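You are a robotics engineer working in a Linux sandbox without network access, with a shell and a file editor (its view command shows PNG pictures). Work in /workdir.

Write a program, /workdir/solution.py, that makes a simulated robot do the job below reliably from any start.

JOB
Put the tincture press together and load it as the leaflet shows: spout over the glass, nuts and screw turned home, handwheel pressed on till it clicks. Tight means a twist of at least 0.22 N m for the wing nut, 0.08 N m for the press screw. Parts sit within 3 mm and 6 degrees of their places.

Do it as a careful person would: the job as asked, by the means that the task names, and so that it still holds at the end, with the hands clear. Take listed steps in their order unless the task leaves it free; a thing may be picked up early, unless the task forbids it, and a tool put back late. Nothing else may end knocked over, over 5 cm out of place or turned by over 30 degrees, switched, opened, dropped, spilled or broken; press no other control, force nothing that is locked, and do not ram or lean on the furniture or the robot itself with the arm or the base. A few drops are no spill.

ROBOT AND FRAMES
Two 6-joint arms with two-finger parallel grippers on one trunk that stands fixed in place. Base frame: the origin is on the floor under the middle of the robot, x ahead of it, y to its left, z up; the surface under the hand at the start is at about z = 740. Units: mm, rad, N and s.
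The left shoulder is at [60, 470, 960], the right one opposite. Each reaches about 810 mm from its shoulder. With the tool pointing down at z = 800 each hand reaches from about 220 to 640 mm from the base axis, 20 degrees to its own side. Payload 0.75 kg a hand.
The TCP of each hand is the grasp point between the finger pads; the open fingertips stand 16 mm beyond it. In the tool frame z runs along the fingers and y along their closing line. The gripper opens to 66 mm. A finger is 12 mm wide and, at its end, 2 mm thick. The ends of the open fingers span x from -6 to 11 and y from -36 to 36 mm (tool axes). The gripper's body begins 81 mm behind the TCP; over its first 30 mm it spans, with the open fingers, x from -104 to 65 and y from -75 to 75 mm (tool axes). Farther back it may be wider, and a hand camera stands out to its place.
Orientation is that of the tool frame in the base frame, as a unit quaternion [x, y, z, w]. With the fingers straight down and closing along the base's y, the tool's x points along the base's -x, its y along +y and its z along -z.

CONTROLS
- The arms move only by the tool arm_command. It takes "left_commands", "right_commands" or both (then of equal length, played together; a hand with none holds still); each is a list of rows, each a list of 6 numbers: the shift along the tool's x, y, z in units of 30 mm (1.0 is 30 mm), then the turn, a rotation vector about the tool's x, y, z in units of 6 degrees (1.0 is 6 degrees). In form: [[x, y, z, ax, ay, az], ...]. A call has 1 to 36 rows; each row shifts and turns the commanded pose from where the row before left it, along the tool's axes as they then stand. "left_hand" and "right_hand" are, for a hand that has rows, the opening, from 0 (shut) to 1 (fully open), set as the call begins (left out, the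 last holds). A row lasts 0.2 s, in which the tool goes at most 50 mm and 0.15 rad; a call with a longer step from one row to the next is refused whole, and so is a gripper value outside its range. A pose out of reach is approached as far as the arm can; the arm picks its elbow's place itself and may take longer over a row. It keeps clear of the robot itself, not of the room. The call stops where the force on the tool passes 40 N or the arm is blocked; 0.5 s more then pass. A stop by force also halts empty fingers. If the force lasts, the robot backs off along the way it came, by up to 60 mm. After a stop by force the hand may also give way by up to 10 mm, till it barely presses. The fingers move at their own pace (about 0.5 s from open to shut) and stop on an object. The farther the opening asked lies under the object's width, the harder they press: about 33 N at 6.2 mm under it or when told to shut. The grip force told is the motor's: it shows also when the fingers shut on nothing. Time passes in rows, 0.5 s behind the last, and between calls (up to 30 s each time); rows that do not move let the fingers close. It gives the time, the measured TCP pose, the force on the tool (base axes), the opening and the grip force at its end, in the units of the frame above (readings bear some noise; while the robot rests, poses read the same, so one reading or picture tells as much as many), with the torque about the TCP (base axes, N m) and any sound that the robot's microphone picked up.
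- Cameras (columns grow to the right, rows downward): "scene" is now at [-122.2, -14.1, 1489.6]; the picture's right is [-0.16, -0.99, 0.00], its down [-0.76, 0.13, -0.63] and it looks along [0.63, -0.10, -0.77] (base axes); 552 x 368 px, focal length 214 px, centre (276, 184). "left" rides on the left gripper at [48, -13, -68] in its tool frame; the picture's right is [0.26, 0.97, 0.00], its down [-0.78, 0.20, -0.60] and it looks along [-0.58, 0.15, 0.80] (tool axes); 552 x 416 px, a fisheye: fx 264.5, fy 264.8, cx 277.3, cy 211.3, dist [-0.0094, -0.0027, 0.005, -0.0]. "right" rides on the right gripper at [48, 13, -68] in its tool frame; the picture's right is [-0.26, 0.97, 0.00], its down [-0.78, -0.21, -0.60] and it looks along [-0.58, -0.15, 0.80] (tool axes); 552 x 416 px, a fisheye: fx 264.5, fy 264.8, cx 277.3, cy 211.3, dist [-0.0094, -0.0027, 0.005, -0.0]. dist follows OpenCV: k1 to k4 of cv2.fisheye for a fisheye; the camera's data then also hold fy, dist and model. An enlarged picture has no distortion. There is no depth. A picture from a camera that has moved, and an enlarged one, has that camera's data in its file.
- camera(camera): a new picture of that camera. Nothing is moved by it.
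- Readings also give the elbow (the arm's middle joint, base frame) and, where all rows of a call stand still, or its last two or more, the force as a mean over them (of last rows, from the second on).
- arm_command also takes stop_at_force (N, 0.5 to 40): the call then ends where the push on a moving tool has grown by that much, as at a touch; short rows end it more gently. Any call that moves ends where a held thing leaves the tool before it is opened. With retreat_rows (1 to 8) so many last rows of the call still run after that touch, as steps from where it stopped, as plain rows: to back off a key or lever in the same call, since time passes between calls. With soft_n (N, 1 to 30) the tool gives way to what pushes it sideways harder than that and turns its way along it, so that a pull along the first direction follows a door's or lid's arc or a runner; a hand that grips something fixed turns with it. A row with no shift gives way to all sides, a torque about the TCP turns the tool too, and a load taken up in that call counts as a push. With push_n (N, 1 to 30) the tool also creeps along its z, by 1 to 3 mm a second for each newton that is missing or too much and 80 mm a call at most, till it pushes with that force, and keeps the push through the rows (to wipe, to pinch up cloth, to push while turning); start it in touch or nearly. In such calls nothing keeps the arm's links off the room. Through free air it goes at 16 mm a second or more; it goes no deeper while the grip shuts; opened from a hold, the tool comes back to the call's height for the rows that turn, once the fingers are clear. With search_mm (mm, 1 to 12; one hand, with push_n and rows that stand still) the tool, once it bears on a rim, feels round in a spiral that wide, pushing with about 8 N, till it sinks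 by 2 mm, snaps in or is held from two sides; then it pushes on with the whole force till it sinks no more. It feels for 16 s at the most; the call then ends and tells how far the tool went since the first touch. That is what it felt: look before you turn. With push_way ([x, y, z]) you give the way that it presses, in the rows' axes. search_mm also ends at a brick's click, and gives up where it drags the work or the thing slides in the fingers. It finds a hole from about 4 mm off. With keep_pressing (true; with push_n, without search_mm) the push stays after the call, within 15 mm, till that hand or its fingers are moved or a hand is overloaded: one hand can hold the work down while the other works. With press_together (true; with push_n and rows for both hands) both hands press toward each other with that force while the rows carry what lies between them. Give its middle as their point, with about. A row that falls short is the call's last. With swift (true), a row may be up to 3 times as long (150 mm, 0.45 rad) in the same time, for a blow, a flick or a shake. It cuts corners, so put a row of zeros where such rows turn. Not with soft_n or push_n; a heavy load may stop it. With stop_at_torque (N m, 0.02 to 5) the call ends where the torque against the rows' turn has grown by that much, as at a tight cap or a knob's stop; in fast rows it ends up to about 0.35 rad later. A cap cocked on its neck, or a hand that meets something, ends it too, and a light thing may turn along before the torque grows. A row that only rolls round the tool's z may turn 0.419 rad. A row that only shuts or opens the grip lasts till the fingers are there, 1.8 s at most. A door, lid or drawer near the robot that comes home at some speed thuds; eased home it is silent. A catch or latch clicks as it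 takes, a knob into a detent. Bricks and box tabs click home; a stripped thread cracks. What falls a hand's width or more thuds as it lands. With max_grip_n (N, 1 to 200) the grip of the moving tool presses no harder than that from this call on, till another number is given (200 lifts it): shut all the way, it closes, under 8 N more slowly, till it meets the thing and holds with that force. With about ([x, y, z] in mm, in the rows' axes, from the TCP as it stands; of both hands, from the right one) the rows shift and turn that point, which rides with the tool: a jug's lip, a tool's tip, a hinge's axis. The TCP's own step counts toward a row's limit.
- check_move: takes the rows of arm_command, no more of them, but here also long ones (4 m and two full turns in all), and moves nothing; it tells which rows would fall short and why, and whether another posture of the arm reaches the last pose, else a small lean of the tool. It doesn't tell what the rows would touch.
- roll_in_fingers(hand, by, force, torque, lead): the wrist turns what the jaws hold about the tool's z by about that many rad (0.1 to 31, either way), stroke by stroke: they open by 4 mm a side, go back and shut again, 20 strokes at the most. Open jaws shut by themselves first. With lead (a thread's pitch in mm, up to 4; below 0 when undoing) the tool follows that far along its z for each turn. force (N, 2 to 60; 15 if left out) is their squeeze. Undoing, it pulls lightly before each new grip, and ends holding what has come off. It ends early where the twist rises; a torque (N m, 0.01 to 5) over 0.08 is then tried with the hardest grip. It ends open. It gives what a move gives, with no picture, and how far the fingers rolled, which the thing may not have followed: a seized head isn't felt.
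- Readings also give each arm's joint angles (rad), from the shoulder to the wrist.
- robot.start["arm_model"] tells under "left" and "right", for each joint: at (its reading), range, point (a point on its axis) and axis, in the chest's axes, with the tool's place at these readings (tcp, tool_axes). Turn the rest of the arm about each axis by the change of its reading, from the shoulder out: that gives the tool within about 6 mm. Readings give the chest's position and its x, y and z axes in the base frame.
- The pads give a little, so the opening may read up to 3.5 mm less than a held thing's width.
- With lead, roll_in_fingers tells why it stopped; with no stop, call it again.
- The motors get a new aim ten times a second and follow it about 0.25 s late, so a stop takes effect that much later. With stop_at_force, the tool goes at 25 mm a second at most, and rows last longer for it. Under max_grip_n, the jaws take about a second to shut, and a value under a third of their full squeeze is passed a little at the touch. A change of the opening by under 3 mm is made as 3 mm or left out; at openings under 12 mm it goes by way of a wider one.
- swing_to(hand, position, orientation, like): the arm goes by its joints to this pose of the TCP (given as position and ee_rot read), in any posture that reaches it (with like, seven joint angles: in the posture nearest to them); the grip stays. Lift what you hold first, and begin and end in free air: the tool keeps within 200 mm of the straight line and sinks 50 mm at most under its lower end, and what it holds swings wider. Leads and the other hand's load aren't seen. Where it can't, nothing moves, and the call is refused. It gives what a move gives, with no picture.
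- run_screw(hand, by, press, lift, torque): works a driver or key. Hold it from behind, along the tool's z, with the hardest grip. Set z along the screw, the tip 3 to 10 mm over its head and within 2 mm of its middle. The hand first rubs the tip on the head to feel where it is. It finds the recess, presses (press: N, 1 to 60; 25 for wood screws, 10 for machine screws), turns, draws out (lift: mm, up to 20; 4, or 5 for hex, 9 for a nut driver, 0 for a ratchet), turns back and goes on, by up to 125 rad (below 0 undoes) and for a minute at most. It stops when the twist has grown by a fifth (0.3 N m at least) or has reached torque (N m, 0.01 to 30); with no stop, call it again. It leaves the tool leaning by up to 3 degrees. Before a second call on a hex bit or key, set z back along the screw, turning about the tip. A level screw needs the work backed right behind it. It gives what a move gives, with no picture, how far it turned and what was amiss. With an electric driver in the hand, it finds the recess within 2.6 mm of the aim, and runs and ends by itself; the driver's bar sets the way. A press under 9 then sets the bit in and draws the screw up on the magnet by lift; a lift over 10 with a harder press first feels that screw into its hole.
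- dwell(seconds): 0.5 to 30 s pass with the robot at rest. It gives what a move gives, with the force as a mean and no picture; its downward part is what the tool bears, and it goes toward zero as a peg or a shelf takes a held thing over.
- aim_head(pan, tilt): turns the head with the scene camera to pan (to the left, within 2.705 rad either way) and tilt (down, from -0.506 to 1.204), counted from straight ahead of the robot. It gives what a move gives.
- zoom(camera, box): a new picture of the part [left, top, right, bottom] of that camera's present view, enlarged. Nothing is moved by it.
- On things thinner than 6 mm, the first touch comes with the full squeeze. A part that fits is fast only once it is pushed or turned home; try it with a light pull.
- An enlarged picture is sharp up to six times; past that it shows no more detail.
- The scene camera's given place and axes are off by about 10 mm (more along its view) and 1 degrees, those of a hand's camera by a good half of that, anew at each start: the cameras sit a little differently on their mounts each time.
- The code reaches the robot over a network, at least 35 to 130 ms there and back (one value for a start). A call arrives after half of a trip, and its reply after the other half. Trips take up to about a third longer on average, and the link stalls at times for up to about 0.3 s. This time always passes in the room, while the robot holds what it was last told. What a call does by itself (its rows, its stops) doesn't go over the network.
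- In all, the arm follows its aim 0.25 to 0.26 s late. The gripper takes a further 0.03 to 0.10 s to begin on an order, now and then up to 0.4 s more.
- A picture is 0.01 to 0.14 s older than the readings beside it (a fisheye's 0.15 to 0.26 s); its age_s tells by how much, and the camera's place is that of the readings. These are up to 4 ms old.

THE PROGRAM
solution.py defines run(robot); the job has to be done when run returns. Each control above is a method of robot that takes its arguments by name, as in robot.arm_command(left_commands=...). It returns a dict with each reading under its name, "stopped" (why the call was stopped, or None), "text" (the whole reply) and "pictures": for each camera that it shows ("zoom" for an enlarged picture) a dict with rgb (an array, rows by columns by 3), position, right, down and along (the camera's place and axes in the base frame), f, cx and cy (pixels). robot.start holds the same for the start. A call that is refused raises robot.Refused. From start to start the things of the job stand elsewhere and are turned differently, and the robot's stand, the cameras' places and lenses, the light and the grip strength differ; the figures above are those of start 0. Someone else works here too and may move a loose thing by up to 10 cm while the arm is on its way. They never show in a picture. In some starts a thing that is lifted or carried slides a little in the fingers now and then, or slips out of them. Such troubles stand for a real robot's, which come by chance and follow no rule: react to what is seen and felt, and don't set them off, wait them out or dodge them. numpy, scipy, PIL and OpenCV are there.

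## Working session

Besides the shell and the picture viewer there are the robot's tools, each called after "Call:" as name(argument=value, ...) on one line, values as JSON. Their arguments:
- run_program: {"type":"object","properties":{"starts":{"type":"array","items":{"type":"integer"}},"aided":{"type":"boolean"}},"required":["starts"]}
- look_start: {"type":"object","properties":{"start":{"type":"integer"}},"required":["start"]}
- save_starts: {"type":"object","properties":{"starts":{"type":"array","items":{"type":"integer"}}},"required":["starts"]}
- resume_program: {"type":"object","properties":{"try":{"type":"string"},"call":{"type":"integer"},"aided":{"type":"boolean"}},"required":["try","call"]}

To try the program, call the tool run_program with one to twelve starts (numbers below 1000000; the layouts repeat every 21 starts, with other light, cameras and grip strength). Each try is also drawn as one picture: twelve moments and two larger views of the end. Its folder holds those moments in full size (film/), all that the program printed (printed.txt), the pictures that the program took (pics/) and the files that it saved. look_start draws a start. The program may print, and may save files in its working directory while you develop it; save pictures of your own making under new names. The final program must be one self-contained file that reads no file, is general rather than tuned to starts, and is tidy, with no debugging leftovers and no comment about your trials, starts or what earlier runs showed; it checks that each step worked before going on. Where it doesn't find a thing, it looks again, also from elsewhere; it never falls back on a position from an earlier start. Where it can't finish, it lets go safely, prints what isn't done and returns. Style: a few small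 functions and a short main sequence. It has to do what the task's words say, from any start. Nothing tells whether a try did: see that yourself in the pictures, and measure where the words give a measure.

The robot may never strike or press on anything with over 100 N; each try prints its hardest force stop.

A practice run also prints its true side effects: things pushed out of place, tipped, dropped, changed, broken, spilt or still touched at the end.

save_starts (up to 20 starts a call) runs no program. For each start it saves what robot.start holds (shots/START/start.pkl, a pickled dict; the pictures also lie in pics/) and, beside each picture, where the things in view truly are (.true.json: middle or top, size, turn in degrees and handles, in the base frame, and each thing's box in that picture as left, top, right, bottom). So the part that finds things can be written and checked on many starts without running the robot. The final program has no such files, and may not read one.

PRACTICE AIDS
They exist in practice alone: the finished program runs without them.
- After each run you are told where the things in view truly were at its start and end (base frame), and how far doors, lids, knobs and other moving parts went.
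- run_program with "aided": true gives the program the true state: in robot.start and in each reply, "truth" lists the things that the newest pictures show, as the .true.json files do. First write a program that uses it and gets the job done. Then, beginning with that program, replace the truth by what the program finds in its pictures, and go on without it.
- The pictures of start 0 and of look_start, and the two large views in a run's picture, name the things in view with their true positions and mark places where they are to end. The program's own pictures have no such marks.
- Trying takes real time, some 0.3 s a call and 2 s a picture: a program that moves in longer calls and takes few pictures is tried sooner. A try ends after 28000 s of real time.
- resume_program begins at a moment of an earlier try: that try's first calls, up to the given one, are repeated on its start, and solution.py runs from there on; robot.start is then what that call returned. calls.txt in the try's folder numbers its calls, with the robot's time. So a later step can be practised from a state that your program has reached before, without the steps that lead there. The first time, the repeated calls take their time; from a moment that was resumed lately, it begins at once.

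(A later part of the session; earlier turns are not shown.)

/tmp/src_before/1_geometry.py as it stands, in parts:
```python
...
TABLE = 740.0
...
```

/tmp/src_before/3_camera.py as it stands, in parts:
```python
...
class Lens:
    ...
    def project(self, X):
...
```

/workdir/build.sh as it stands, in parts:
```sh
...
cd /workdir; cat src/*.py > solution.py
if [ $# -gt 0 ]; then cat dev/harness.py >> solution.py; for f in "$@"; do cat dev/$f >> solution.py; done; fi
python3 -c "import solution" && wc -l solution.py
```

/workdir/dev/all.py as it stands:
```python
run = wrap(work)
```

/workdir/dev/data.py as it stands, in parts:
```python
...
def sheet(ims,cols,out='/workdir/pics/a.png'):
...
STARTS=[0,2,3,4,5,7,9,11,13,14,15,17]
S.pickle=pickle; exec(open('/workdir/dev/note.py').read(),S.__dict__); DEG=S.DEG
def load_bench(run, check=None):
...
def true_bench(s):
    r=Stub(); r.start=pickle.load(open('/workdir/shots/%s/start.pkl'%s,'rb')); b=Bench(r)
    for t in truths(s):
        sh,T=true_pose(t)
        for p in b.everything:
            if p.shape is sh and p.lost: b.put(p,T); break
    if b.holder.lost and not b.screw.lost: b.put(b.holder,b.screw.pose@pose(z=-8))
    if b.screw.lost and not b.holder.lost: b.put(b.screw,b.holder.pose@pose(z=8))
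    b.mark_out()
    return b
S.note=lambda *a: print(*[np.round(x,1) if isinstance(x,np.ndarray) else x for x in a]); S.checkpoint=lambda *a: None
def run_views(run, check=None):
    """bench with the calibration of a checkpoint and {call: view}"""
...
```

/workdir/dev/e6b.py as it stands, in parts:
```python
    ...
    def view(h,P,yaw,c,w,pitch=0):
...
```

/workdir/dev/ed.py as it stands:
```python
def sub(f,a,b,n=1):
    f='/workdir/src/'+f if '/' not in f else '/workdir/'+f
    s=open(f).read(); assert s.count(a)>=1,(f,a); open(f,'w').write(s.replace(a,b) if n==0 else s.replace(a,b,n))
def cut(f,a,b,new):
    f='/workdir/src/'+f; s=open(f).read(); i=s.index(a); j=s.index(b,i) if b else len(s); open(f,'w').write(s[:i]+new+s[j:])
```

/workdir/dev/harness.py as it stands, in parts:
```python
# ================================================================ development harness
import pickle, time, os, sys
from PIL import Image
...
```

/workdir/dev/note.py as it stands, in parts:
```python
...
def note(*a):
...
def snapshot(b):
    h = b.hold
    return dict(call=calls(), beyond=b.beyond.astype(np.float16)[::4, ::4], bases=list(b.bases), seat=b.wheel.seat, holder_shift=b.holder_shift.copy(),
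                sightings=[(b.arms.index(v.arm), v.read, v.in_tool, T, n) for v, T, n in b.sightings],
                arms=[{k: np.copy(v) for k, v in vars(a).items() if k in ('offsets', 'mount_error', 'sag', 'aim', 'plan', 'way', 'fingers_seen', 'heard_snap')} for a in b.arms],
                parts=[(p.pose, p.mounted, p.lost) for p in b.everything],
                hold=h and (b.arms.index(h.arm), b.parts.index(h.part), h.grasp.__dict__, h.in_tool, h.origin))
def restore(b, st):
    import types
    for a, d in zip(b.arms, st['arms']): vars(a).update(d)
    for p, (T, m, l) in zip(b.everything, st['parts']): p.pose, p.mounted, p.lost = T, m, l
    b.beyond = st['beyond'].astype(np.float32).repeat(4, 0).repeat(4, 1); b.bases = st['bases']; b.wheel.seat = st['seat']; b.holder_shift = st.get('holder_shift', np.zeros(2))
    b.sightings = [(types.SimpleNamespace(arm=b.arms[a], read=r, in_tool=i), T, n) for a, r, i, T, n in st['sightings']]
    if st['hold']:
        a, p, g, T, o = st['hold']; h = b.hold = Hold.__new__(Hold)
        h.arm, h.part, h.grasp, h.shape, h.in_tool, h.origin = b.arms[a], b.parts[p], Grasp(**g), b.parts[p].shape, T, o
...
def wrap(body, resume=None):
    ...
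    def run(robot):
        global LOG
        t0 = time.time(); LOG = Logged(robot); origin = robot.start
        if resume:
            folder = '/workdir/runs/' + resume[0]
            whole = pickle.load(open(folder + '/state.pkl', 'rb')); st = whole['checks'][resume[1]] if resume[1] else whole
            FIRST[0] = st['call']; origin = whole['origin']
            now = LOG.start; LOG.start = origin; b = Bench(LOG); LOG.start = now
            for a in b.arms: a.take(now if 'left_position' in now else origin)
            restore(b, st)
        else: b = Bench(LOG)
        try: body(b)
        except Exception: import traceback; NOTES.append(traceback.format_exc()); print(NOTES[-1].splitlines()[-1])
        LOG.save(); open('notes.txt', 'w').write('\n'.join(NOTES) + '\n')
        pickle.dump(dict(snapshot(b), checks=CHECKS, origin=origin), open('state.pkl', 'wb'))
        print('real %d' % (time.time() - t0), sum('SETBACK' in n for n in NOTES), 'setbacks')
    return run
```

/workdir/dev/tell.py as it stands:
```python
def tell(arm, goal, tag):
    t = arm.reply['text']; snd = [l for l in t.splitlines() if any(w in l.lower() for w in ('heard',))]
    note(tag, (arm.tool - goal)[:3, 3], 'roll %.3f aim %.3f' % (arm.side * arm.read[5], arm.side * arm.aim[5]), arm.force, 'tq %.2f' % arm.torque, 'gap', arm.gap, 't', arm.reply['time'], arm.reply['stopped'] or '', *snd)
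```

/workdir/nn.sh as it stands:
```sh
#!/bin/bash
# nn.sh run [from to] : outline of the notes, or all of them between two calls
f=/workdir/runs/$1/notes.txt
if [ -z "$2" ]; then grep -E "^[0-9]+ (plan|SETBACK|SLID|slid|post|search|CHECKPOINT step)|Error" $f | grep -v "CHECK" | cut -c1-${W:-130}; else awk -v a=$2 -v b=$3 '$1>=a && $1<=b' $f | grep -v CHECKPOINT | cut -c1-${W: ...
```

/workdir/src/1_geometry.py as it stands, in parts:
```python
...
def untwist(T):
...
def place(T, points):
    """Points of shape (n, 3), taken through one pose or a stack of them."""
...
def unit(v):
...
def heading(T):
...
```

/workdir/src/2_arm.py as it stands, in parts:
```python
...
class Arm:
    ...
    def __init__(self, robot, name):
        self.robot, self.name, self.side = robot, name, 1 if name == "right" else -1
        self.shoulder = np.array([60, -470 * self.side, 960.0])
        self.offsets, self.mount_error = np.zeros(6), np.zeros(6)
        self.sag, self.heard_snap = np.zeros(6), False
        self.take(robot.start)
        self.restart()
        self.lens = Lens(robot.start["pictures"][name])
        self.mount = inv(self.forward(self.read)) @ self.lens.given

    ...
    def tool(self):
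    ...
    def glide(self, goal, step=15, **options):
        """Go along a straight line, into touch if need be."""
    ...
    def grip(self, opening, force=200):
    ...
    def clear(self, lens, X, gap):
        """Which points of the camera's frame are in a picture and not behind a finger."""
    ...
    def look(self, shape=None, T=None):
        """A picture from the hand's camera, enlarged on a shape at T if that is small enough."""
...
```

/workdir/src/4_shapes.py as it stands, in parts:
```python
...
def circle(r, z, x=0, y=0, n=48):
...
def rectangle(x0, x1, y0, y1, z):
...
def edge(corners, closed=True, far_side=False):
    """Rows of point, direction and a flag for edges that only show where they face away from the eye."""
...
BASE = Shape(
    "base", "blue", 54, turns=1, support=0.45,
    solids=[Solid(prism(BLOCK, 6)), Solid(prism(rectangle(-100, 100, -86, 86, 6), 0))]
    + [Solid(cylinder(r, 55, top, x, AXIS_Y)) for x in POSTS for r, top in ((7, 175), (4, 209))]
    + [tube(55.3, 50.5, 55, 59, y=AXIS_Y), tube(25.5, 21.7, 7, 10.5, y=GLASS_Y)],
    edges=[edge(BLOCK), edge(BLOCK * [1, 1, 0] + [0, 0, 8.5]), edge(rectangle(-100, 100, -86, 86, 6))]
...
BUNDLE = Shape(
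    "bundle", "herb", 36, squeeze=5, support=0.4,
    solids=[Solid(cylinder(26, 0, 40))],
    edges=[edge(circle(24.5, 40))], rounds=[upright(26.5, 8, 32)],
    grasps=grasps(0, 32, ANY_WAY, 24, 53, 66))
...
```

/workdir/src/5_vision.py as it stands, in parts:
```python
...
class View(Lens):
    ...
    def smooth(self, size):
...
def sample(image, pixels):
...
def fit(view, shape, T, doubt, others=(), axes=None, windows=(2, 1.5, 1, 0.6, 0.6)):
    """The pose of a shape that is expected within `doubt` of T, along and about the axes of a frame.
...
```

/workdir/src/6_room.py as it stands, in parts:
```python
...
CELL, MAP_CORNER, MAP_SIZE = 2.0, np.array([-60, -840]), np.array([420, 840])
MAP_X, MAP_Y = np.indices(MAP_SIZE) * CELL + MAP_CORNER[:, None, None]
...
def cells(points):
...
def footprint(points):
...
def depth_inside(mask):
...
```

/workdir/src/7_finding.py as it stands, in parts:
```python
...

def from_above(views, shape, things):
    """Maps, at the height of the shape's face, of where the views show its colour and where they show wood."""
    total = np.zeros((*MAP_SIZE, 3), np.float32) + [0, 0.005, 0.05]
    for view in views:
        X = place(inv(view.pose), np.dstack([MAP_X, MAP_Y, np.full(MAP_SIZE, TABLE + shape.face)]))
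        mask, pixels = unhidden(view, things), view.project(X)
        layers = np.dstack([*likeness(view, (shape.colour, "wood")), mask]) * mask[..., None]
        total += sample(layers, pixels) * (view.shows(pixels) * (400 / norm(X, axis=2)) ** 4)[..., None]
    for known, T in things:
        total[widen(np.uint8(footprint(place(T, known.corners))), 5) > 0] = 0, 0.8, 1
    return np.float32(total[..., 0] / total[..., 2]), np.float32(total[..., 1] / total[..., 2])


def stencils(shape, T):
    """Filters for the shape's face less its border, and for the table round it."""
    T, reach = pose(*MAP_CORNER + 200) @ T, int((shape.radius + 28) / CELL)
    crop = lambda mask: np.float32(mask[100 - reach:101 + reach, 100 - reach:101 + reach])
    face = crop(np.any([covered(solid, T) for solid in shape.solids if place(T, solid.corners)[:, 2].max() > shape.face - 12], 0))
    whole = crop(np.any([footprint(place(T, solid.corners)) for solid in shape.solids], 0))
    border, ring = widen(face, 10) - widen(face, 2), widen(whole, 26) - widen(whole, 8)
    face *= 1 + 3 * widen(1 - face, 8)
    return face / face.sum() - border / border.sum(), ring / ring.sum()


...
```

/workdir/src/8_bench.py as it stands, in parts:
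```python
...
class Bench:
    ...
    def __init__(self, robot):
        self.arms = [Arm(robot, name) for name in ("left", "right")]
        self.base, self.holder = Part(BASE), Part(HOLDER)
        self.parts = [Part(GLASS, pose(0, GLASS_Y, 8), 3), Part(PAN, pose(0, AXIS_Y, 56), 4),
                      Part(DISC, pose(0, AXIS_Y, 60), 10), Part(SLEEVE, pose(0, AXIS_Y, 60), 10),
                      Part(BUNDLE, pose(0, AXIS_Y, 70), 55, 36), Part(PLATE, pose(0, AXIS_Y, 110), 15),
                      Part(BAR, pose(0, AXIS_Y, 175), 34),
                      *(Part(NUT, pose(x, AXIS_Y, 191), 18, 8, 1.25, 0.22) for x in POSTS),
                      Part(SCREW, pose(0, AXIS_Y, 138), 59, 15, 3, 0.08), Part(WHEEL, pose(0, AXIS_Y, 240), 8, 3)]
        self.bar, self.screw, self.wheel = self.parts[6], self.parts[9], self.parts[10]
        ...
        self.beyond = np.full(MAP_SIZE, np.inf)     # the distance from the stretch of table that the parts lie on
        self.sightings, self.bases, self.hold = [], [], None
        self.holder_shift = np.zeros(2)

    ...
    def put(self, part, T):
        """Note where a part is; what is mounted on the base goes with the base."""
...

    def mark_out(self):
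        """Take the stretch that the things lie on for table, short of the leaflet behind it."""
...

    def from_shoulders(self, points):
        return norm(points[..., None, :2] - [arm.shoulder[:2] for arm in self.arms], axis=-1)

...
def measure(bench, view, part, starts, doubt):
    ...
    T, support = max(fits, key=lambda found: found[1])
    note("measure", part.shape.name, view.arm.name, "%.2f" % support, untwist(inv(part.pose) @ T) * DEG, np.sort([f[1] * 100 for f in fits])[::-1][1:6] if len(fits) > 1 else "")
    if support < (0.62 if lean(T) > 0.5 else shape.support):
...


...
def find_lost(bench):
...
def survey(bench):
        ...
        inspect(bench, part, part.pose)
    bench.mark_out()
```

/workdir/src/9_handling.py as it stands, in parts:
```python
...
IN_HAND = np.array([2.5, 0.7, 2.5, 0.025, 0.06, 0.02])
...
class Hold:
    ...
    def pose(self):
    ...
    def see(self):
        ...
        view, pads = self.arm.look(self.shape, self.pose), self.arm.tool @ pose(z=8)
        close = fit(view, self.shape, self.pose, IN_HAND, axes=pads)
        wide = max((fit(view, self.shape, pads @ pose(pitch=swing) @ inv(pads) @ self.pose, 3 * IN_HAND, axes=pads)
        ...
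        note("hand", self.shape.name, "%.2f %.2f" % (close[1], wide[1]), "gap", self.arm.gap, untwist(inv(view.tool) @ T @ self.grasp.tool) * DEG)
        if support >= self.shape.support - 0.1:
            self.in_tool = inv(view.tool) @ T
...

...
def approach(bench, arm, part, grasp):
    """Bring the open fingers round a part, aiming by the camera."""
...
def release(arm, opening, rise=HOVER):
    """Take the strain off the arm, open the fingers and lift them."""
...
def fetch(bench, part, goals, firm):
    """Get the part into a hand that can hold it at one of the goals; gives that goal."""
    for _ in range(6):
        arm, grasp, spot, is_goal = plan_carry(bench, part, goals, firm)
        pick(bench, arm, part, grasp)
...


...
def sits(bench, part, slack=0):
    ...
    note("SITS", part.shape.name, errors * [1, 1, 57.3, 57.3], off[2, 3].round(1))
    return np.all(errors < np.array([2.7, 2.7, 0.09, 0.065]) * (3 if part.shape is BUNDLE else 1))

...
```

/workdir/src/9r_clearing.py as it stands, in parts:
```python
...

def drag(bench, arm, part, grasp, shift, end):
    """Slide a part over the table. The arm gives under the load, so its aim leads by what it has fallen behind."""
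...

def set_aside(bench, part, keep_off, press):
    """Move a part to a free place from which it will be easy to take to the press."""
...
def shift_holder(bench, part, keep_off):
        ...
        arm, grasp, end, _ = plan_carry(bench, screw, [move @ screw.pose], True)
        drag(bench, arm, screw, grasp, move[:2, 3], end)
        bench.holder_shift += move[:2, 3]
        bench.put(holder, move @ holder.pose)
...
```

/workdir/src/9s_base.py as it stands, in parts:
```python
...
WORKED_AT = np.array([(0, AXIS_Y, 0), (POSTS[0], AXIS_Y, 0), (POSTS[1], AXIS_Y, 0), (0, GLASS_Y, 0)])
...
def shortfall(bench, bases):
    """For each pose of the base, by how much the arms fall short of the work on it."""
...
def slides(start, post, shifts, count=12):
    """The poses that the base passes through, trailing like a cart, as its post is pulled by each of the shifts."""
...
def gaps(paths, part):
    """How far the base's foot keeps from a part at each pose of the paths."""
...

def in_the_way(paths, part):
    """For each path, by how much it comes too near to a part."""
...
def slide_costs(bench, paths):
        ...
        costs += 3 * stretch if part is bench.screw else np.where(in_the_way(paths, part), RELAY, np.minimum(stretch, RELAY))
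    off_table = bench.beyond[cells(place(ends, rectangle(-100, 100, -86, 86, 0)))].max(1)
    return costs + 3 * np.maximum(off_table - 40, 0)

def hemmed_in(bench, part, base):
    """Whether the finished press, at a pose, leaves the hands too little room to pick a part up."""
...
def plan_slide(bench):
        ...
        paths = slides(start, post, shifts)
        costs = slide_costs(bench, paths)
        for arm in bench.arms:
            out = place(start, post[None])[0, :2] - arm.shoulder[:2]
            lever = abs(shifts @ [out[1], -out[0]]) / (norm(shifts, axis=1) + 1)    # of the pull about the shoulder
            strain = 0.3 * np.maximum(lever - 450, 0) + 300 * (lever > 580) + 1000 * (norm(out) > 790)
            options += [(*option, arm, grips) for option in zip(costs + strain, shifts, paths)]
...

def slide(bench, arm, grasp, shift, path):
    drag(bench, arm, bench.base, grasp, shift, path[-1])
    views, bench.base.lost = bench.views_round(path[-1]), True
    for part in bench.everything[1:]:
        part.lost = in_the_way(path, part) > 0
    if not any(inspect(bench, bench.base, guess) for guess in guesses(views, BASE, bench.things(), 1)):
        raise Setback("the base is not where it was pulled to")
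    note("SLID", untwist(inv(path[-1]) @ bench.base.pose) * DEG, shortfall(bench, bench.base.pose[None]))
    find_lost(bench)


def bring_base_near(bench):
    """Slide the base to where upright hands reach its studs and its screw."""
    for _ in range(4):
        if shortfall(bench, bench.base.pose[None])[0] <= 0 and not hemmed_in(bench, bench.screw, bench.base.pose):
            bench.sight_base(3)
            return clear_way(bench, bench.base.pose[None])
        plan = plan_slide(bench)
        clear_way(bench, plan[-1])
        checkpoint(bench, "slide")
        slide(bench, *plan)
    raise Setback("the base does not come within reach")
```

```bash
cd /workdir; ./nn.sh 031_start8 275 300; ./nn.sh 031_start8 355 385; cd dev; python3 pv.py 031_start14 213 214; cp ../pics/a.png /tmp/p1.png; python3 pv.py 031_start8 419 420; cp ../pics/a.png /tmp/p2.png;  python3 pv.py 031_start8 283 365; python3 -c "
from data import *
ims=[np.array(Image.open(f))[:,:960] for f in ('/tmp/p1.png','/tmp/p2.png','/workdir/pics/a.png')]; sheet(ims,1)"
```

```text
276 hand pan 0.91 0.93 gap 3.2 [-4.7  1.   3.8  0.3  0.4 -3.5]
277 measure base left 0.70 [-0.   0.1 -0.1 -0.   0.   0.1] 
277 off [ 0.7  0.5 -1.4  0.2 -0.4  0.4]
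278 depth -2.5 [-0.7 -0.4 -2.4] [ 1.1 -0.6  1.6]
282 measure base left 0.76 [ 0.3  0.5  0.5 -0.1 -0.1  0.1] 
283 measure pan left 0.76 [ 0.1 -1.9  1.8 -0.2  0.2 -4.1] 
283 SITS pan [0.9 0.4 0.1 3.9] -0.4
283 SETBACK the pan did not go into its place [None, None]
288 SITS pan [0.9 0.4 0.1 3.9] -0.4
288 plan pan right [310.6 -75.1] goal [310.  -75.9 796.2] cost 10+3+0 tilt 0.02
292 measure pan right 0.82 [-0.6  0.7  0.7 -0.1  0.1 -1.1] 
295 measure pan right 0.79 [ 0.2 -0.1 -0.1 -0.1  0.   0.2] 
296 at [-1.  -0.1 -0.7 -0.1  0.2 -0. ]
299 hand pan 0.67 0.72 gap 3.1 [ 0.8  0.2  1.  -0.2  0.1 -0.4]
357 hand sleeve 0.86 0.88 gap 2.3 [-0.4  0.7  2.3 -2.3  0.1  0.2]
358 measure base left 0.82 [-0.   0.   0.3  0.1  0.   0.1] 
358 off [ 1.   0.3  0.7  0.3 -0.7 -0.1]
359 depth 3 [0.3 0.1 5.3] [ 2.  -4.1  1.8]
360 depth -2.5 [-2.3  0.1 -2. ] [-4.5 10.8 -1.5]
364 measure base left 0.83 [ 0.3 -0.1 -0.5 -0.2 -0.3 -0.2] 
365 measure sleeve left 0.85 [-2.3 -0.3  1.6  0.6  0.1  0. ] 
365 SITS sleeve [2.8 0.3 0.2 0. ] -0.3
365 SETBACK the sleeve did not go into its place [None, None]
370 SITS sleeve [2.8 0.3 0.2 0. ] -0.3
370 plan sleeve right [308.9 -72.8] goal [310.4 -75.1 798.9] cost 2+3+0 tilt 0.03
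374 measure sleeve right 0.88 [ 0.3 -0.   1.2  0.4 -0.4  0. ] 
376 measure sleeve right 0.85 [ 0.2  0.  -0.2  0.  -0.1  0. ] 
377 at [-0.3  0.5 -0.  -0.2 -0.   0.3]
380 hand sleeve 0.79 0.76 gap 2.5 [-0.6 -0.3 -0.2 -0.7  0.2  0. ]
382 hand sleeve 0.89 0.87 gap 2.5 [-0.6 -0.3 -0.2 -0.8  0.  -0.2]
383 measure base right 0.93 [-1.4  1.2  1.3  0.4  0.3 -0. ] 
383 off [1.8 0.7 9.7 0.5 0.  0.1]
```

View /workdir/pics/a.png

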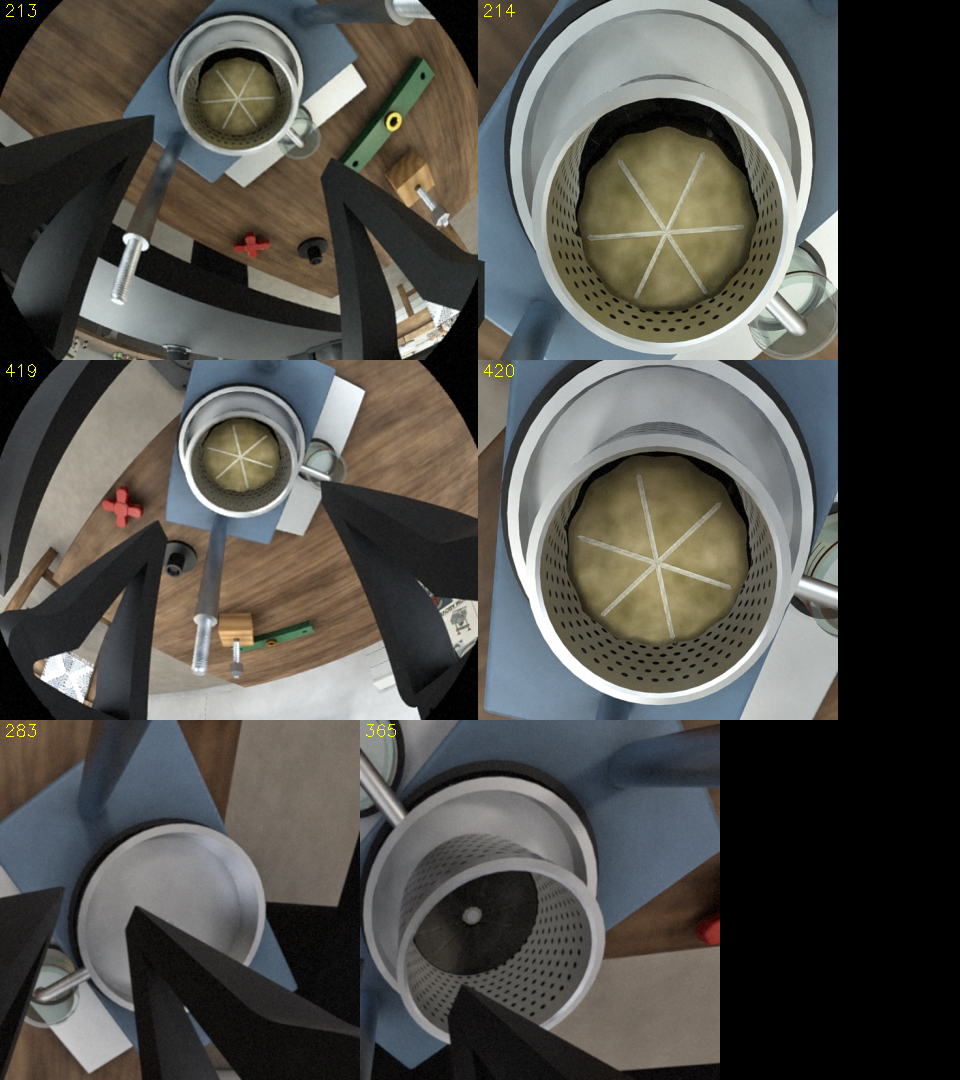

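```bash
cd /workdir; grep -h SITS runs/03[01]*/notes.txt | awk '{n=$3; if ($4 !~ /^\[/) n=n"_"$4; print n, $0}' | grep -vE "\[ *[0-9]{2,}" | sort | sed -E 's/^[a-z_]+ [0-9]+ SITS //' | tr '\n' ';' | fold -w 200; echo; cat dev/t27.py; cat dev/t28.py | head -40
```

```text
bundle [3.6 0.1 0.5 0. ] 0.1;bundle [2.7 2.2 0.5 0. ] 2.2;bundle [6.7 0.  0.  0. ] 0.0;bundle [2.9 3.1 0.  0. ] 3.1;bundle [4.5 1.6 0.  0. ] 1.6;bundle [2.9 0.4 0.4 0. ] -0.4;crossbar [0.1 0.1 0.1 0. 
] -0.1;crossbar [0.1 0.2 0.3 0. ] 0.2;crossbar [0.2 0.1 0.2 0.2] -0.1;crossbar [0.3 0.6 0.4 0.1] 0.6;disc [0.7 0.7 0.3 0. ] -0.7;disc [0.9 0.8 0.2 0. ] -0.8;disc [0.8 0.2 0.2 0. ] -0.2;disc [2.3 1.4 0
.4 0. ] -1.4;disc [1.5 0.3 0.2 0. ] -0.3;disc [0.3 0.4 0.3 0. ] -0.4;glass [0.4 0.4 1.4 0. ] 0.4;glass [0.4 0.1 0.9 0. ] 0.1;glass [0.2 0.3 0.2 0. ] 0.3;glass [1.2 0.3 0.2 0. ] -0.3;glass [1.2 0.5 0.1
 0. ] 0.5;glass [0.9 0.2 0.6 0. ] -0.2;glass [0.5 0.3 0.2 0. ] 0.3;handwheel [ 0.4 -1.2  0.1  0. ] 1.2;handwheel [0.7 1.1 0.2 0.1] 1.1;handwheel [ 0.7 -0.8  0.4  0.1] 0.8;handwheel [0.4 0.8 0.2 0.3] 0
.8;handwheel [ 0.6 -1.5  0.5  0.1] 1.5;handwheel [1.5 0.2 0.4 0.2] -0.2;pan [0.2 0.3 0.5 0.4] -0.3;pan [0.9 0.1 0.6 0.3] -0.1;pan [0.5 0.  0.3 0.5] -0.0;pan [2.1 0.2 0.2 0.2] 0.2;pan [0.9 0.4 0.1 3.9]
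 -0.4;pan [0.9 0.4 0.1 3.9] -0.4;pan [0.  0.5 0.5 0.9] -0.5;pan [1.7 0.6 0.2 1.3] 0.6;plate [1.9 0.4 0.6 0. ] -0.4;plate [1.9 0.1 0.2 0. ] -0.1;plate [1.5 0.1 0.3 0. ] 0.1;plate [0.9 0.  0.1 0. ] -0.0
;plate [1.4 3.1 0.1 0. ] -3.1;plate [2.4 0.6 0.  0. ] -0.6;press screw [ 0.6 -3.8  0.3  0. ] 14.2;press screw [0.3 1.3 0.3 0. ] -1.3;press screw [ 0.5 -4.4  0.4  0. ] 13.6;press screw [ 0.3 -3.7  0.2 
 0. ] 14.3;press screw [0.3 1.2 0.2 0. ] -1.2;press screw [0.4 0.8 0.3 0. ] -0.8;sleeve [1.2 0.4 0.1 0. ] -0.4;sleeve [2.5 0.3 0.2 0. ] -0.3;sleeve [2.1 0.3 0.3 0. ] -0.3;sleeve [0.3 0.4 0.2 0. ] -0.4
;sleeve [2.8 0.3 0.2 0. ] -0.3;sleeve [2.8 0.3 0.2 0. ] -0.3;sleeve [1.5 0.2 0.2 0. ] -0.2;sleeve [0.9 0.4 0.3 0. ] -0.4;wing nut [ 0.2 -2.4  0.3  0. ] 8.6;wing nut [ 1.1 -2.6  0.4  0. ] 8.4;wing nut 
[0.4 2.1 0.2 0. ] 2.1;wing nut [0.2 0.9 0.1 0. ] 0.9;wing nut [ 0.2 -2.8  0.6  0. ] 8.2;wing nut [ 1.2 -1.4  0.6  0. ] 9.6;wing nut [0.5 0.5 0.3 0. ] 0.5;wing nut [0.2 1.1 0.3 0. ] 1.1;wing nut [ 0.8 
-0.4  0.6  0. ] 10.6;wing nut [ 0.7 -2.3  0.6  0. ] 8.7;wing nut [1.4 0.9 0.2 0. ] 0.9;wing nut [ 2.  -1.9  0.2  0. ] 9.1;wing nut [0.5 0.3 0.1 0. ] 0.3;wing nut [1.5 0.8 0.2 0. ] 0.8;
from data import *
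LINES=[]
S.note=lambda *a: LINES.append(' '.join(str(np.round(x) if isinstance(x,np.ndarray) else x) for x in a))
def pick(b,arm,part,grasp): b.held=part; b.hold=types.SimpleNamespace(part=part,check=lambda *a:0)
def set_down(b,spot): b.put(b.held,pose(*spot[:2,3],TABLE,heading(spot)) if lean(spot)<.5 else spot); b.hold=None
def slide(b,arm,grasp,shift,path): b.put(b.base,path[-1]); PATHS.append(path)
S.pick,S.set_down,S.slide=pick,set_down,slide; S.drag=lambda b,a,p,g,s,e: b.put(p,e); S.locate=lambda *a:0; S.Bench.sight_base=lambda *a:0
for s in map(int,sys.argv[1:]):
    b=true_bench(s); LINES.clear(); PATHS=[]; t0=time.time()
    missing=[p.shape.name for p in b.everything if p.lost]; b.parts=[p for p in b.parts if not p.lost]; before=b.things(); msg='ok'
    try:
        S.bring_base_near(b); after=b.things(); n0=len(LINES); t1=time.time()
        for part in b.parts:
            seats=part.seat@pose(yaw=around(24 if part.pitch else part.shape.turns or 24))
            S.make_room(b,part); goal=S.fetch(b,part,b.base.pose@pose(z=part.drop)@seats,True); b.put(part,pose(z=-part.drop*(not part.pitch))@goal); part.mounted=True; b.hold=None
            if part.pitch: S.upright_grasp(b,part); part.pose=pose(z=-part.drop)@goal
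    except Setback as e: msg=str(e); after=b.things(); n0=len(LINES); t1=time.time()
    print(s,msg,missing,'%.0f+%.0fs'%(t1-t0,time.time()-t1),'aside',sum(l.startswith('plan') for l in LINES[:n0]),'carries',len(LINES)-n0,'slides',len(PATHS),[l for l in LINES if l.startswith('plan holder')],[l for l in LINES if l.startswith('slide')][-1:],flush=True)
    pickle.dump(([(k.name,T) for k,T in before],[(k.name,T) for k,T in after],PATHS,list(LINES)),open('/tmp/plan%d.pkl'%s,'wb'))
from data import *
SH={k.name:k for k in (BASE,GLASS,PAN,DISC,SLEEVE,BUNDLE,PLATE,BAR,NUT,SCREW,WHEEL,HOLDER)}
ims=[]; K=.36
for s in map(int,sys.argv[1:]):
    before,after,paths,lines=pickle.load(open('/tmp/plan%d.pkl'%s,'rb'))
    im=np.full((230,470,3),255,np.uint8); P=lambda p:np.round(np.c_[260-p[:,1]*K,290-p[:,0]*K]*16).astype(np.int32)
    for side in(1,-1):
        c=P(np.array([[60,470*side]]))[0]
        for r in(515,650): cv2.circle(im,tuple(c.tolist()),int(r*K*16),(200,200,200),1,cv2.LINE_AA,4)
    for path in paths:
        for T in path[::2]: cv2.polylines(im,[P(place(T,rectangle(-100,100,-86,86,0)))],True,(190,200,255),1,cv2.LINE_AA,4)
    for lst,fill in((before,0),(after,1)):
      for n,T in lst:
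        sh=SH[n]; col={'blue':(60,90,200),'green':(0,150,0),'red':(220,0,0),'pine':(230,160,0),'dark':(0,0,0),'herb':(150,150,0),'clear':(0,200,200)}.get(sh.colour,(150,150,150))
        if sh is NUT: col=(200,0,200)
        h=cv2.convexHull(P(place(T,sh.corners)))
        cv2.fillConvexPoly(im,h,col,cv2.LINE_AA,4) if fill else cv2.polylines(im,[h],True,col,1,cv2.LINE_AA,4)
        if sh is BASE:
            for x in POSTS: cv2.circle(im,tuple(P(place(T,np.array([[x,AXIS_Y,0]])))[0].tolist()),40,(255,255,255) if fill else col,-1,cv2.LINE_AA,4)
    cv2.putText(im,str(s),(4,16),0,.55,(0,0,0),1); ims.append(im)
sheet(ims,4)
```

```bash
cd /workdir/dev; python3 - <<'EOF'
from ed import *
# table outline
sub('7_finding.py','''def from_above(views, shape, things):
    """Maps, at the height of the shape's face, of where the views show its colour and where they show wood."""''',
'''def from_above(views, colour, height, things=()):
    """Maps, at a height over the table, of where the views show a colour and where they show wood."""''')
sub('7_finding.py','TABLE + shape.face)]))','TABLE + height)]))')
sub('7_finding.py','(shape.colour, "wood")','(colour, "wood")')
sub('7_finding.py','from_above(views, shape, things)\n','from_above(views, shape.colour, shape.face, things)\n')
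sub('7_finding.py','def stencils(','''def table_top(views):
    """A map of the distance inside the table's edge."""
    wood = cv2.morphologyEx(np.uint8(from_above(views, "wood", 0)[1] > 0.5), cv2.MORPH_OPEN, np.ones((9, 9)))
    patches = cv2.connectedComponents(wood)[1]
    largest = patches == np.bincount(patches[wood > 0]).argmax()
    top = footprint(np.c_[MAP_X[largest], MAP_Y[largest]])
    return depth_inside(top) - depth_inside(~top)


def herb_share(view, T):
    """How much of the bundle's top at T shows the colour of herbs."""
    points = np.vstack([circle(r, BUNDLE.height, n=r) for r in (8, 14, 19)])
    X = place(inv(view.pose) @ T, points)
    greenness = np.log(sample(view.smooth(2), view.project(X)[None])[0]) @ [-2, 4, -2]
    seen = view.arm.clear(view, X, view.gap)
    return np.sum(seen & (greenness > 0.2)) / max(seen.sum(), 10)


def stencils(''')
cut('8_bench.py','    def mark_out','    def from_shoulders','''    def mark_out(self, inside):
        """Note the table's edge, and the stretch of it that the things lie on, short of the leaflet behind."""
        corners = np.vstack([part.corners for part in self.everything if not part.lost])
        low, high = corners.min(0), corners.max(0)
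        stretch = footprint(np.vstack([corners, rectangle(0, min(high[0], 520), low[1], high[1], 0)]))
        self.inside, self.beyond = inside, depth_inside(~stretch | (inside < 25))

''')
sub('8_bench.py','        self.sightings, self.bases, self.hold','        self.inside = np.zeros(MAP_SIZE)            # the distance inside the table\'s edge\n        self.sightings, self.bases, self.hold')
sub('8_bench.py','bench.mark_out()','bench.mark_out(table_top(views))')
sub('8_bench.py','55, 36)','55, 42)')
sub('8_bench.py','''    note("measure",''','''    if shape is BUNDLE:
        support = herb_share(view, T)
    note("measure",''')
sub('4_shapes.py','squeeze=5, support=0.4','squeeze=5, support=0.45')
# in the hand
cut('9_handling.py','        close = fit(view, self.shape','        if support >= self.shape.support','''        T, support = fit(view, self.shape, self.pose, IN_HAND, axes=pads)
        close, to_beat = support, support + 0.1
        for swing in (0, -0.3, 0.3, -0.6, 0.6) if support < 0.8 else ():
            other, share = fit(view, self.shape, pads @ pose(pitch=swing) @ inv(pads) @ self.pose, 3 * IN_HAND, axes=pads)
            merit = share - norm(((inv(other) - inv(self.pose)) @ pads)[:3, 3]) / 50
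            if merit > to_beat:
                T, support, to_beat = other, share, merit
        note("hand", self.shape.name, "%.2f %.2f" % (close, support), "gap", self.arm.gap, untwist(inv(view.tool) @ T @ self.grasp.tool) * DEG)
''')
sub('9_handling.py','np.array([2.7, 2.7, 0.09, 0.065])','np.array([3.5, 2.7, min(2.2 / part.shape.radius, 0.09), 0.065])')
# dragging
cut('9r_clearing.py','def drag(','def set_aside','''def drag(bench, arm, part, grasp, shift, safe=lambda ahead: True):
    """Slide a part over the table. The arm gives under the load, so its aim leads by what it has fallen behind."""
    approach(bench, arm, part, grasp)
    arm.grip(0)
    note("post", arm.gap)
    start, way = arm.tool[:2, 3], unit(shift)
    for _ in range(int(norm(shift) / 20) + 6):
        gone = (arm.tool[:2, 3] - start) @ way
        ahead = start + way * min(gone + 24, norm(shift)) - arm.tool[:2, 3]
        note("pull", gone.round(), "off", np.cross([*way, 0], [*(arm.tool[:2, 3] - start), 0])[2].round(), (arm.tool - arm.planned)[:3, 3], arm.force)
        if not safe(ahead) or gone > norm(shift) - 4 or arm.reply["stopped"]:
            break
        arm.glide(pose(*ahead) @ arm.planned, 8)
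    note("slid", gone.round(), "of", norm(shift).round(), arm.gap, arm.force, (arm.tool - arm.planned)[:3, 3], arm.reply["stopped"])
    arm.stalls += gone < min(norm(shift) / 2, 60)
    release(arm, grasp.opening)


''')
sub('9r_clearing.py','''        drag(bench, arm, screw, grasp, move[:2, 3], end)
''','''        drag(bench, arm, screw, grasp, move[:2, 3])
        bench.put(screw, end)
''')
sub('2_arm.py','self.sag, self.heard_snap = np.zeros(6), False','self.sag, self.heard_snap, self.stalls = np.zeros(6), False, 0')
sub('9s_base.py','''def in_the_way''','''def margins(bench, bases):
    """How far the base's foot keeps inside the table's edge at each of the poses."""
    return bench.inside[cells(place(bases, rectangle(-100, 100, -86, 86, 0)))].min(-1)


def in_the_way''')
cut('9s_base.py','    off_table = ','def hemmed_in','''    margin = margins(bench, ends)
    return costs + 2 * np.maximum(25 - margin, 0) + 100 * (margin < 5)


''')
sub('9s_base.py','''            strain = 0.3 * np.maximum(lever - 450, 0) + 300''','''            strain = 0.3 * np.maximum(lever - 450, 0) + 0.2 * lever * arm.stalls + 300''')
sub('9s_base.py','''        costs = slide_costs(bench, paths)
''','''        pushed = shifts @ unit(start[:2, :3] @ post) < -0.85 * norm(shifts, axis=1)     # it may then swing either way
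        costs = slide_costs(bench, paths) + 40 * pushed
''')
cut('9s_base.py','def slide(bench','def bring_base_near','''def slide(bench, arm, grasp, shift, path):
    """Pull the base by a post; stop short if it is about to leave the table or to push something."""
    base, post = bench.base, WORKED_AT[1 if grasp.tool[0, 3] + 30 * grasp.tool[0, 2] < 0 else 2]
    from_tool = (base.pose @ (pose(*post) - grasp.tool))[:2, 3]
    pushed = [part for part in bench.parts if part is not bench.screw and in_the_way(path, part)]

    def safe(ahead):
        moved = arm.tool[:2, 3] + from_tool - place(base.pose, post[None])[:, :2]
        guess = slides(base.pose, post, moved)[0, -1]
        T, support = fit(arm.look(), BASE, guess, [6, 6, 3, 0.02, 0.02, 0.1], axes=guess @ pose(*post), windows=(3, 2, 1.5))
        base.pose = pose(*T[:2, 3], TABLE, heading(T)) if support > BASE.support else guess
        step = slides(base.pose, post, ahead[None])[0, ::12]
        now, then = np.transpose([margins(bench, step) + 4]
                                 + [gaps(step, part) for part in bench.everything[1:] if part not in pushed])
        note("track", "%.2f" % support, untwist(inv(guess) @ T) * DEG, now.min().round(), then.min().round())
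        return np.all(then > np.minimum(now - 1, 4))

    drag(bench, arm, base, grasp, shift, safe)
    for part in bench.everything:
        part.lost = part is base or part in pushed or gaps(base.pose, part) < 10
    find_lost(bench)
    note("SLID", untwist(inv(path[-1]) @ bench.base.pose) * DEG, shortfall(bench, bench.base.pose[None]), "margin", margins(bench, base.pose))


''')
sub('9s_base.py','for _ in range(4):\n        if shortfall','for _ in range(6):\n        if shortfall')
sub('dev/note.py',"bases=list(b.bases)","inside=b.inside.astype(np.float16)[::2, ::2], bases=list(b.bases)")
sub('dev/note.py',"b.bases = st['bases'];","b.bases = st['bases']; b.inside = st['inside'].astype(np.float32).repeat(2, 0).repeat(2, 1) if 'inside' in st else b.inside;")
sub('dev/note.py',"'setbacks')","'setbacks', resource.getrusage(0).ru_maxrss // 1000, 'MB')")
sub('dev/harness.py',"import pickle, time, os, sys","import pickle, time, os, sys, resource")
sub('dev/data.py',"    b.mark_out()\n","    b.mark_out(np.float32(MAP_X-min(p.corners[:,0].min() for p in b.everything if not p.lost)+15))\n")
sub('dev/t27.py',"S.drag=lambda b,a,p,g,s,e: b.put(p,e)","S.drag=lambda *a:0")
EOF
cat > t37.py <<'EOF'
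from data import *
for run,calls in (('031_start14',[214]),('031_start8',[420]),('031_start2',[47,288,292,322,330]),('031_start13',[409,413,502])):
    b,get=run_views(run,'step6'); p=b.parts[4]; p0=p.pose
    for c in calls:
        v=get(c); T=p0 if c in(47,288,292,409,413) else b.base.pose@p.seat
        pts=np.vstack([circle(r,40,n=r) for r in (8,14,19)]); g=np.log(sample(v.smooth(2),v.project(place(inv(v.pose)@T,pts))[None])[0])@[-2,4,-2]
        print(run,c,herb_share(v,T),np.percentile(g,[10,50,90]))
for run in ('031_start2','031_start8','031_start13','031_start14','030_start0','030_start5'):
    b,get=run_views(run,'surveyed'); views=[get(c) for c in get.calls[:18]]; views=[v for v in views if v.bulge is not None][:8]
    ins=table_top(views); print(run,[MAP_X[:,0][(ins[:,j]>0).argmax()] for j in (320,420,520)],MAP_Y[0][ins[230]>0][[0,-1]],min(p.corners[:,0].min() for p in b.everything if not p.lost))
EOF
python3 t37.py; ./allplans.sh
```

```text
031_start14 214 0.9512195121951219 [0.31 0.39 0.45]
031_start8 420 0.975609756097561 [0.23 0.35 0.4 ]
031_start2 47 0.9024390243902439 [0.22 0.33 0.39]
031_start2 288 0.975609756097561 [0.31 0.34 0.42]
031_start2 292 1.0 [0.31 0.36 0.43]
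031_start2 322 0.0 [0.11 0.13 0.16]
031_start2 330 0.0 [0.06 0.07 0.09]
031_start13 409 0.8048780487804879 [0.16 0.24 0.3 ]
031_start13 413 0.8780487804878049 [0.2  0.26 0.32]
031_start13 502 0.8780487804878049 [0.13 0.27 0.33]
031_start2 [np.float64(252.0), np.float64(256.0), np.float64(258.0)] [-456.  780.] 272.94248076080544
031_start8 [np.float64(250.0), np.float64(250.0), np.float64(250.0)] [-548.  686.] 254.85205041491318
031_start13 [np.float64(246.0), np.float64(246.0), np.float64(244.0)] [-386.  732.] 293.50285842375337
031_start14 [np.float64(200.0), np.float64(198.0), np.float64(198.0)] [-246.  838.] 236.77135634345677
030_start0 [np.float64(204.0), np.float64(204.0), np.float64(204.0)] [-550.  636.] 207.1757634940673
030_start5 [np.float64(202.0), np.float64(198.0), np.float64(196.0)] [-592.  642.] 222.7303483831275
0 ok 10+7s as 4 car 11 sl 1 161+14 right [-317 -54.] [339 -52.] turn 73 short [-24.] holder [45 53 51 49 65.]
1 ok 12+14s as 2 car 16 sl 1 106+7 left [-75 -15.] [340 35.] turn 2 short [-21.] holder [140 141 143 145 147.]
2 ok 19+7s as 3 car 15 sl 2 249+7 left [-71 68.] [387 81.] turn 32 short [-9.] holder [122 144 162 176 177.]
3 ok 8+5s as 4 car 11 sl 1 96+13 left [-267 37.] [308 42.] turn -82 short [-26.] holder [ 62 62 102 70 100.]
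4 ok 7+8s as 4 car 13 sl 1 151+15 left [-259 88.] [345 106.] turn -83 short [-21.] holder [ 39 66 54 120 147.]
5 ok 6+9s as 2 car 13 sl 1 146+9 right [-241 -57.] [331 -96.] turn 70 short [-16.] holder [ 96 110 129 134 148.]
6 ok 6+8s as 3 car 14 sl 1 129+16 left [-299 116.] [316 102.] turn -90 short [-23.] holder [ 59 64 75 132 123.]
7 ok 17+16s as 7 car 20 sl 2 317+17 right [ 40 -320.] [ 406 -202.] turn 45 short [-28.] holder [165 133 108 92 83.]
8 ok 10+22s as 4 car 19 sl 1 ['plan holder [-31 18.] 6.892230848242448 inf 202+11 right [-272 -143.] [ 391 -183.] turn -54 short [-29.] holder [138 100 28 68 86.]']
9 ok 10+9s as 4 car 13 sl 1 201+12 right [-225 -148.] [ 357 -139.] turn 81 short [-21.] holder [67 35 22 29 52.]
10 ok 11+7s as 3 car 12 sl 1 157+14 right [-281 -125.] [298 -78.] turn 86 short [-12.] holder [ 89 101 103 115 141.]
11 ok 6+9s as 1 car 15 sl 1 113+9 right [-216 -63.] [378 -97.] turn 68 short [-28.] holder [ 48 48 60 82 113.]
12 ok 5+6s as 1 car 13 sl 1 434+9 right [-239 -137.] [ 350 -138.] turn -42 short [-34.] holder [102 41 11 22 17.]
13 ok 20+20s as 11 car 21 sl 2 ['plan holder [-18 -31.] 29.587847784598246 inf 353+20 right [ 20 -300.] [ 407 -201.] turn 28 short [-27.] holder [103 56 28 11 6.]']
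14 ok 1+9s as 0 car 14 sl 0 []
15 ok 10+7s as 3 car 11 sl 1 154+7 right [-339 61.] [314 -51.] turn -91 short [-26.] holder [119 148 91 153 159.]
16 ok 8+12s as 3 car 16 sl 1 238+8 right [-172 -182.] [ 389 -186.] turn -38 short [-27.] holder [70 9 17 20 12.]
17 ok 8+9s as 2 car 16 sl 1 288+7 left [-235 -19.] [315 52.] turn 42 short [-27.] holder [105 108 112 112 118.]
18 ok 12+5s as 4 car 12 sl 1 161+9 left [-183 29.] [356 25.] turn -54 short [-17.] holder [156 125 92 143 181.]
19 ok ['bundle 11+9s as 3 car 14 sl 1 194+15 right [-147 -209.] [ 393 -109.] turn 78 short [-9.] holder [93 62 66 53 33.]']
```

```bash
cd /workdir/dev; python3 - <<'EOF'
from ed import *
sub('7_finding.py','''    greenness = np.log(sample(view.smooth(2), view.project(X)[None])[0]) @ [-2, 4, -2]
    seen = view.arm.clear(view, X, view.gap)
    return np.sum(seen & (greenness > 0.2)) / max(seen.sum(), 10)''','''    greenness = np.log(view.smooth(2)) @ np.float32([-2, 4, -2])
    herb = sample(greenness, view.project(X)[None])[0] > np.percentile(greenness, 30) + 0.14
    seen = view.arm.clear(view, X, view.gap)
    return np.sum(seen & herb) / max(seen.sum(), 10)''')
sub('dev/t37.py',"np.percentile(g,[10,50,90]))","np.percentile(g,[10,50,90])-np.percentile(np.log(v.smooth(2))@[-2,4,-2],30))")
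EOF
python3 t37.py | head -10; cd ..; ./build.sh note.py tell.py all.py; cat > dev/mon.sh <<'EOF'
#!/bin/bash
while true; do (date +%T; free -m | sed -n 2p; ps -eo rss,pcpu,time,args --sort=-rss | head -4 | cut -c1-110) >> /tmp/mon.txt; sleep 120; done
EOF
chmod +x dev/mon.sh; rm -f /tmp/mon.txt; nohup dev/mon.sh >/dev/null 2>&1 &
df -h /workdir | tail -1; du -sh runs
```

```text
031_start14 214 0.9512195121951219 [0.23 0.31 0.37]
031_start8 420 0.975609756097561 [0.2  0.32 0.36]
031_start2 47 0.8780487804878049 [0.13 0.25 0.31]
031_start2 288 0.975609756097561 [0.22 0.25 0.34]
031_start2 292 0.975609756097561 [0.23 0.27 0.35]
031_start2 322 0.0 [0.04 0.06 0.09]
031_start2 330 0.0 [0.03 0.05 0.06]
031_start13 409 0.8536585365853658 [0.13 0.2  0.26]
031_start13 413 0.9024390243902439 [0.16 0.23 0.28]
031_start13 502 0.8780487804878049 [0.12 0.25 0.31]
1725 solution.py
/dev/vda        252G  2.6G   79G   4% /
1.1G	runs
```

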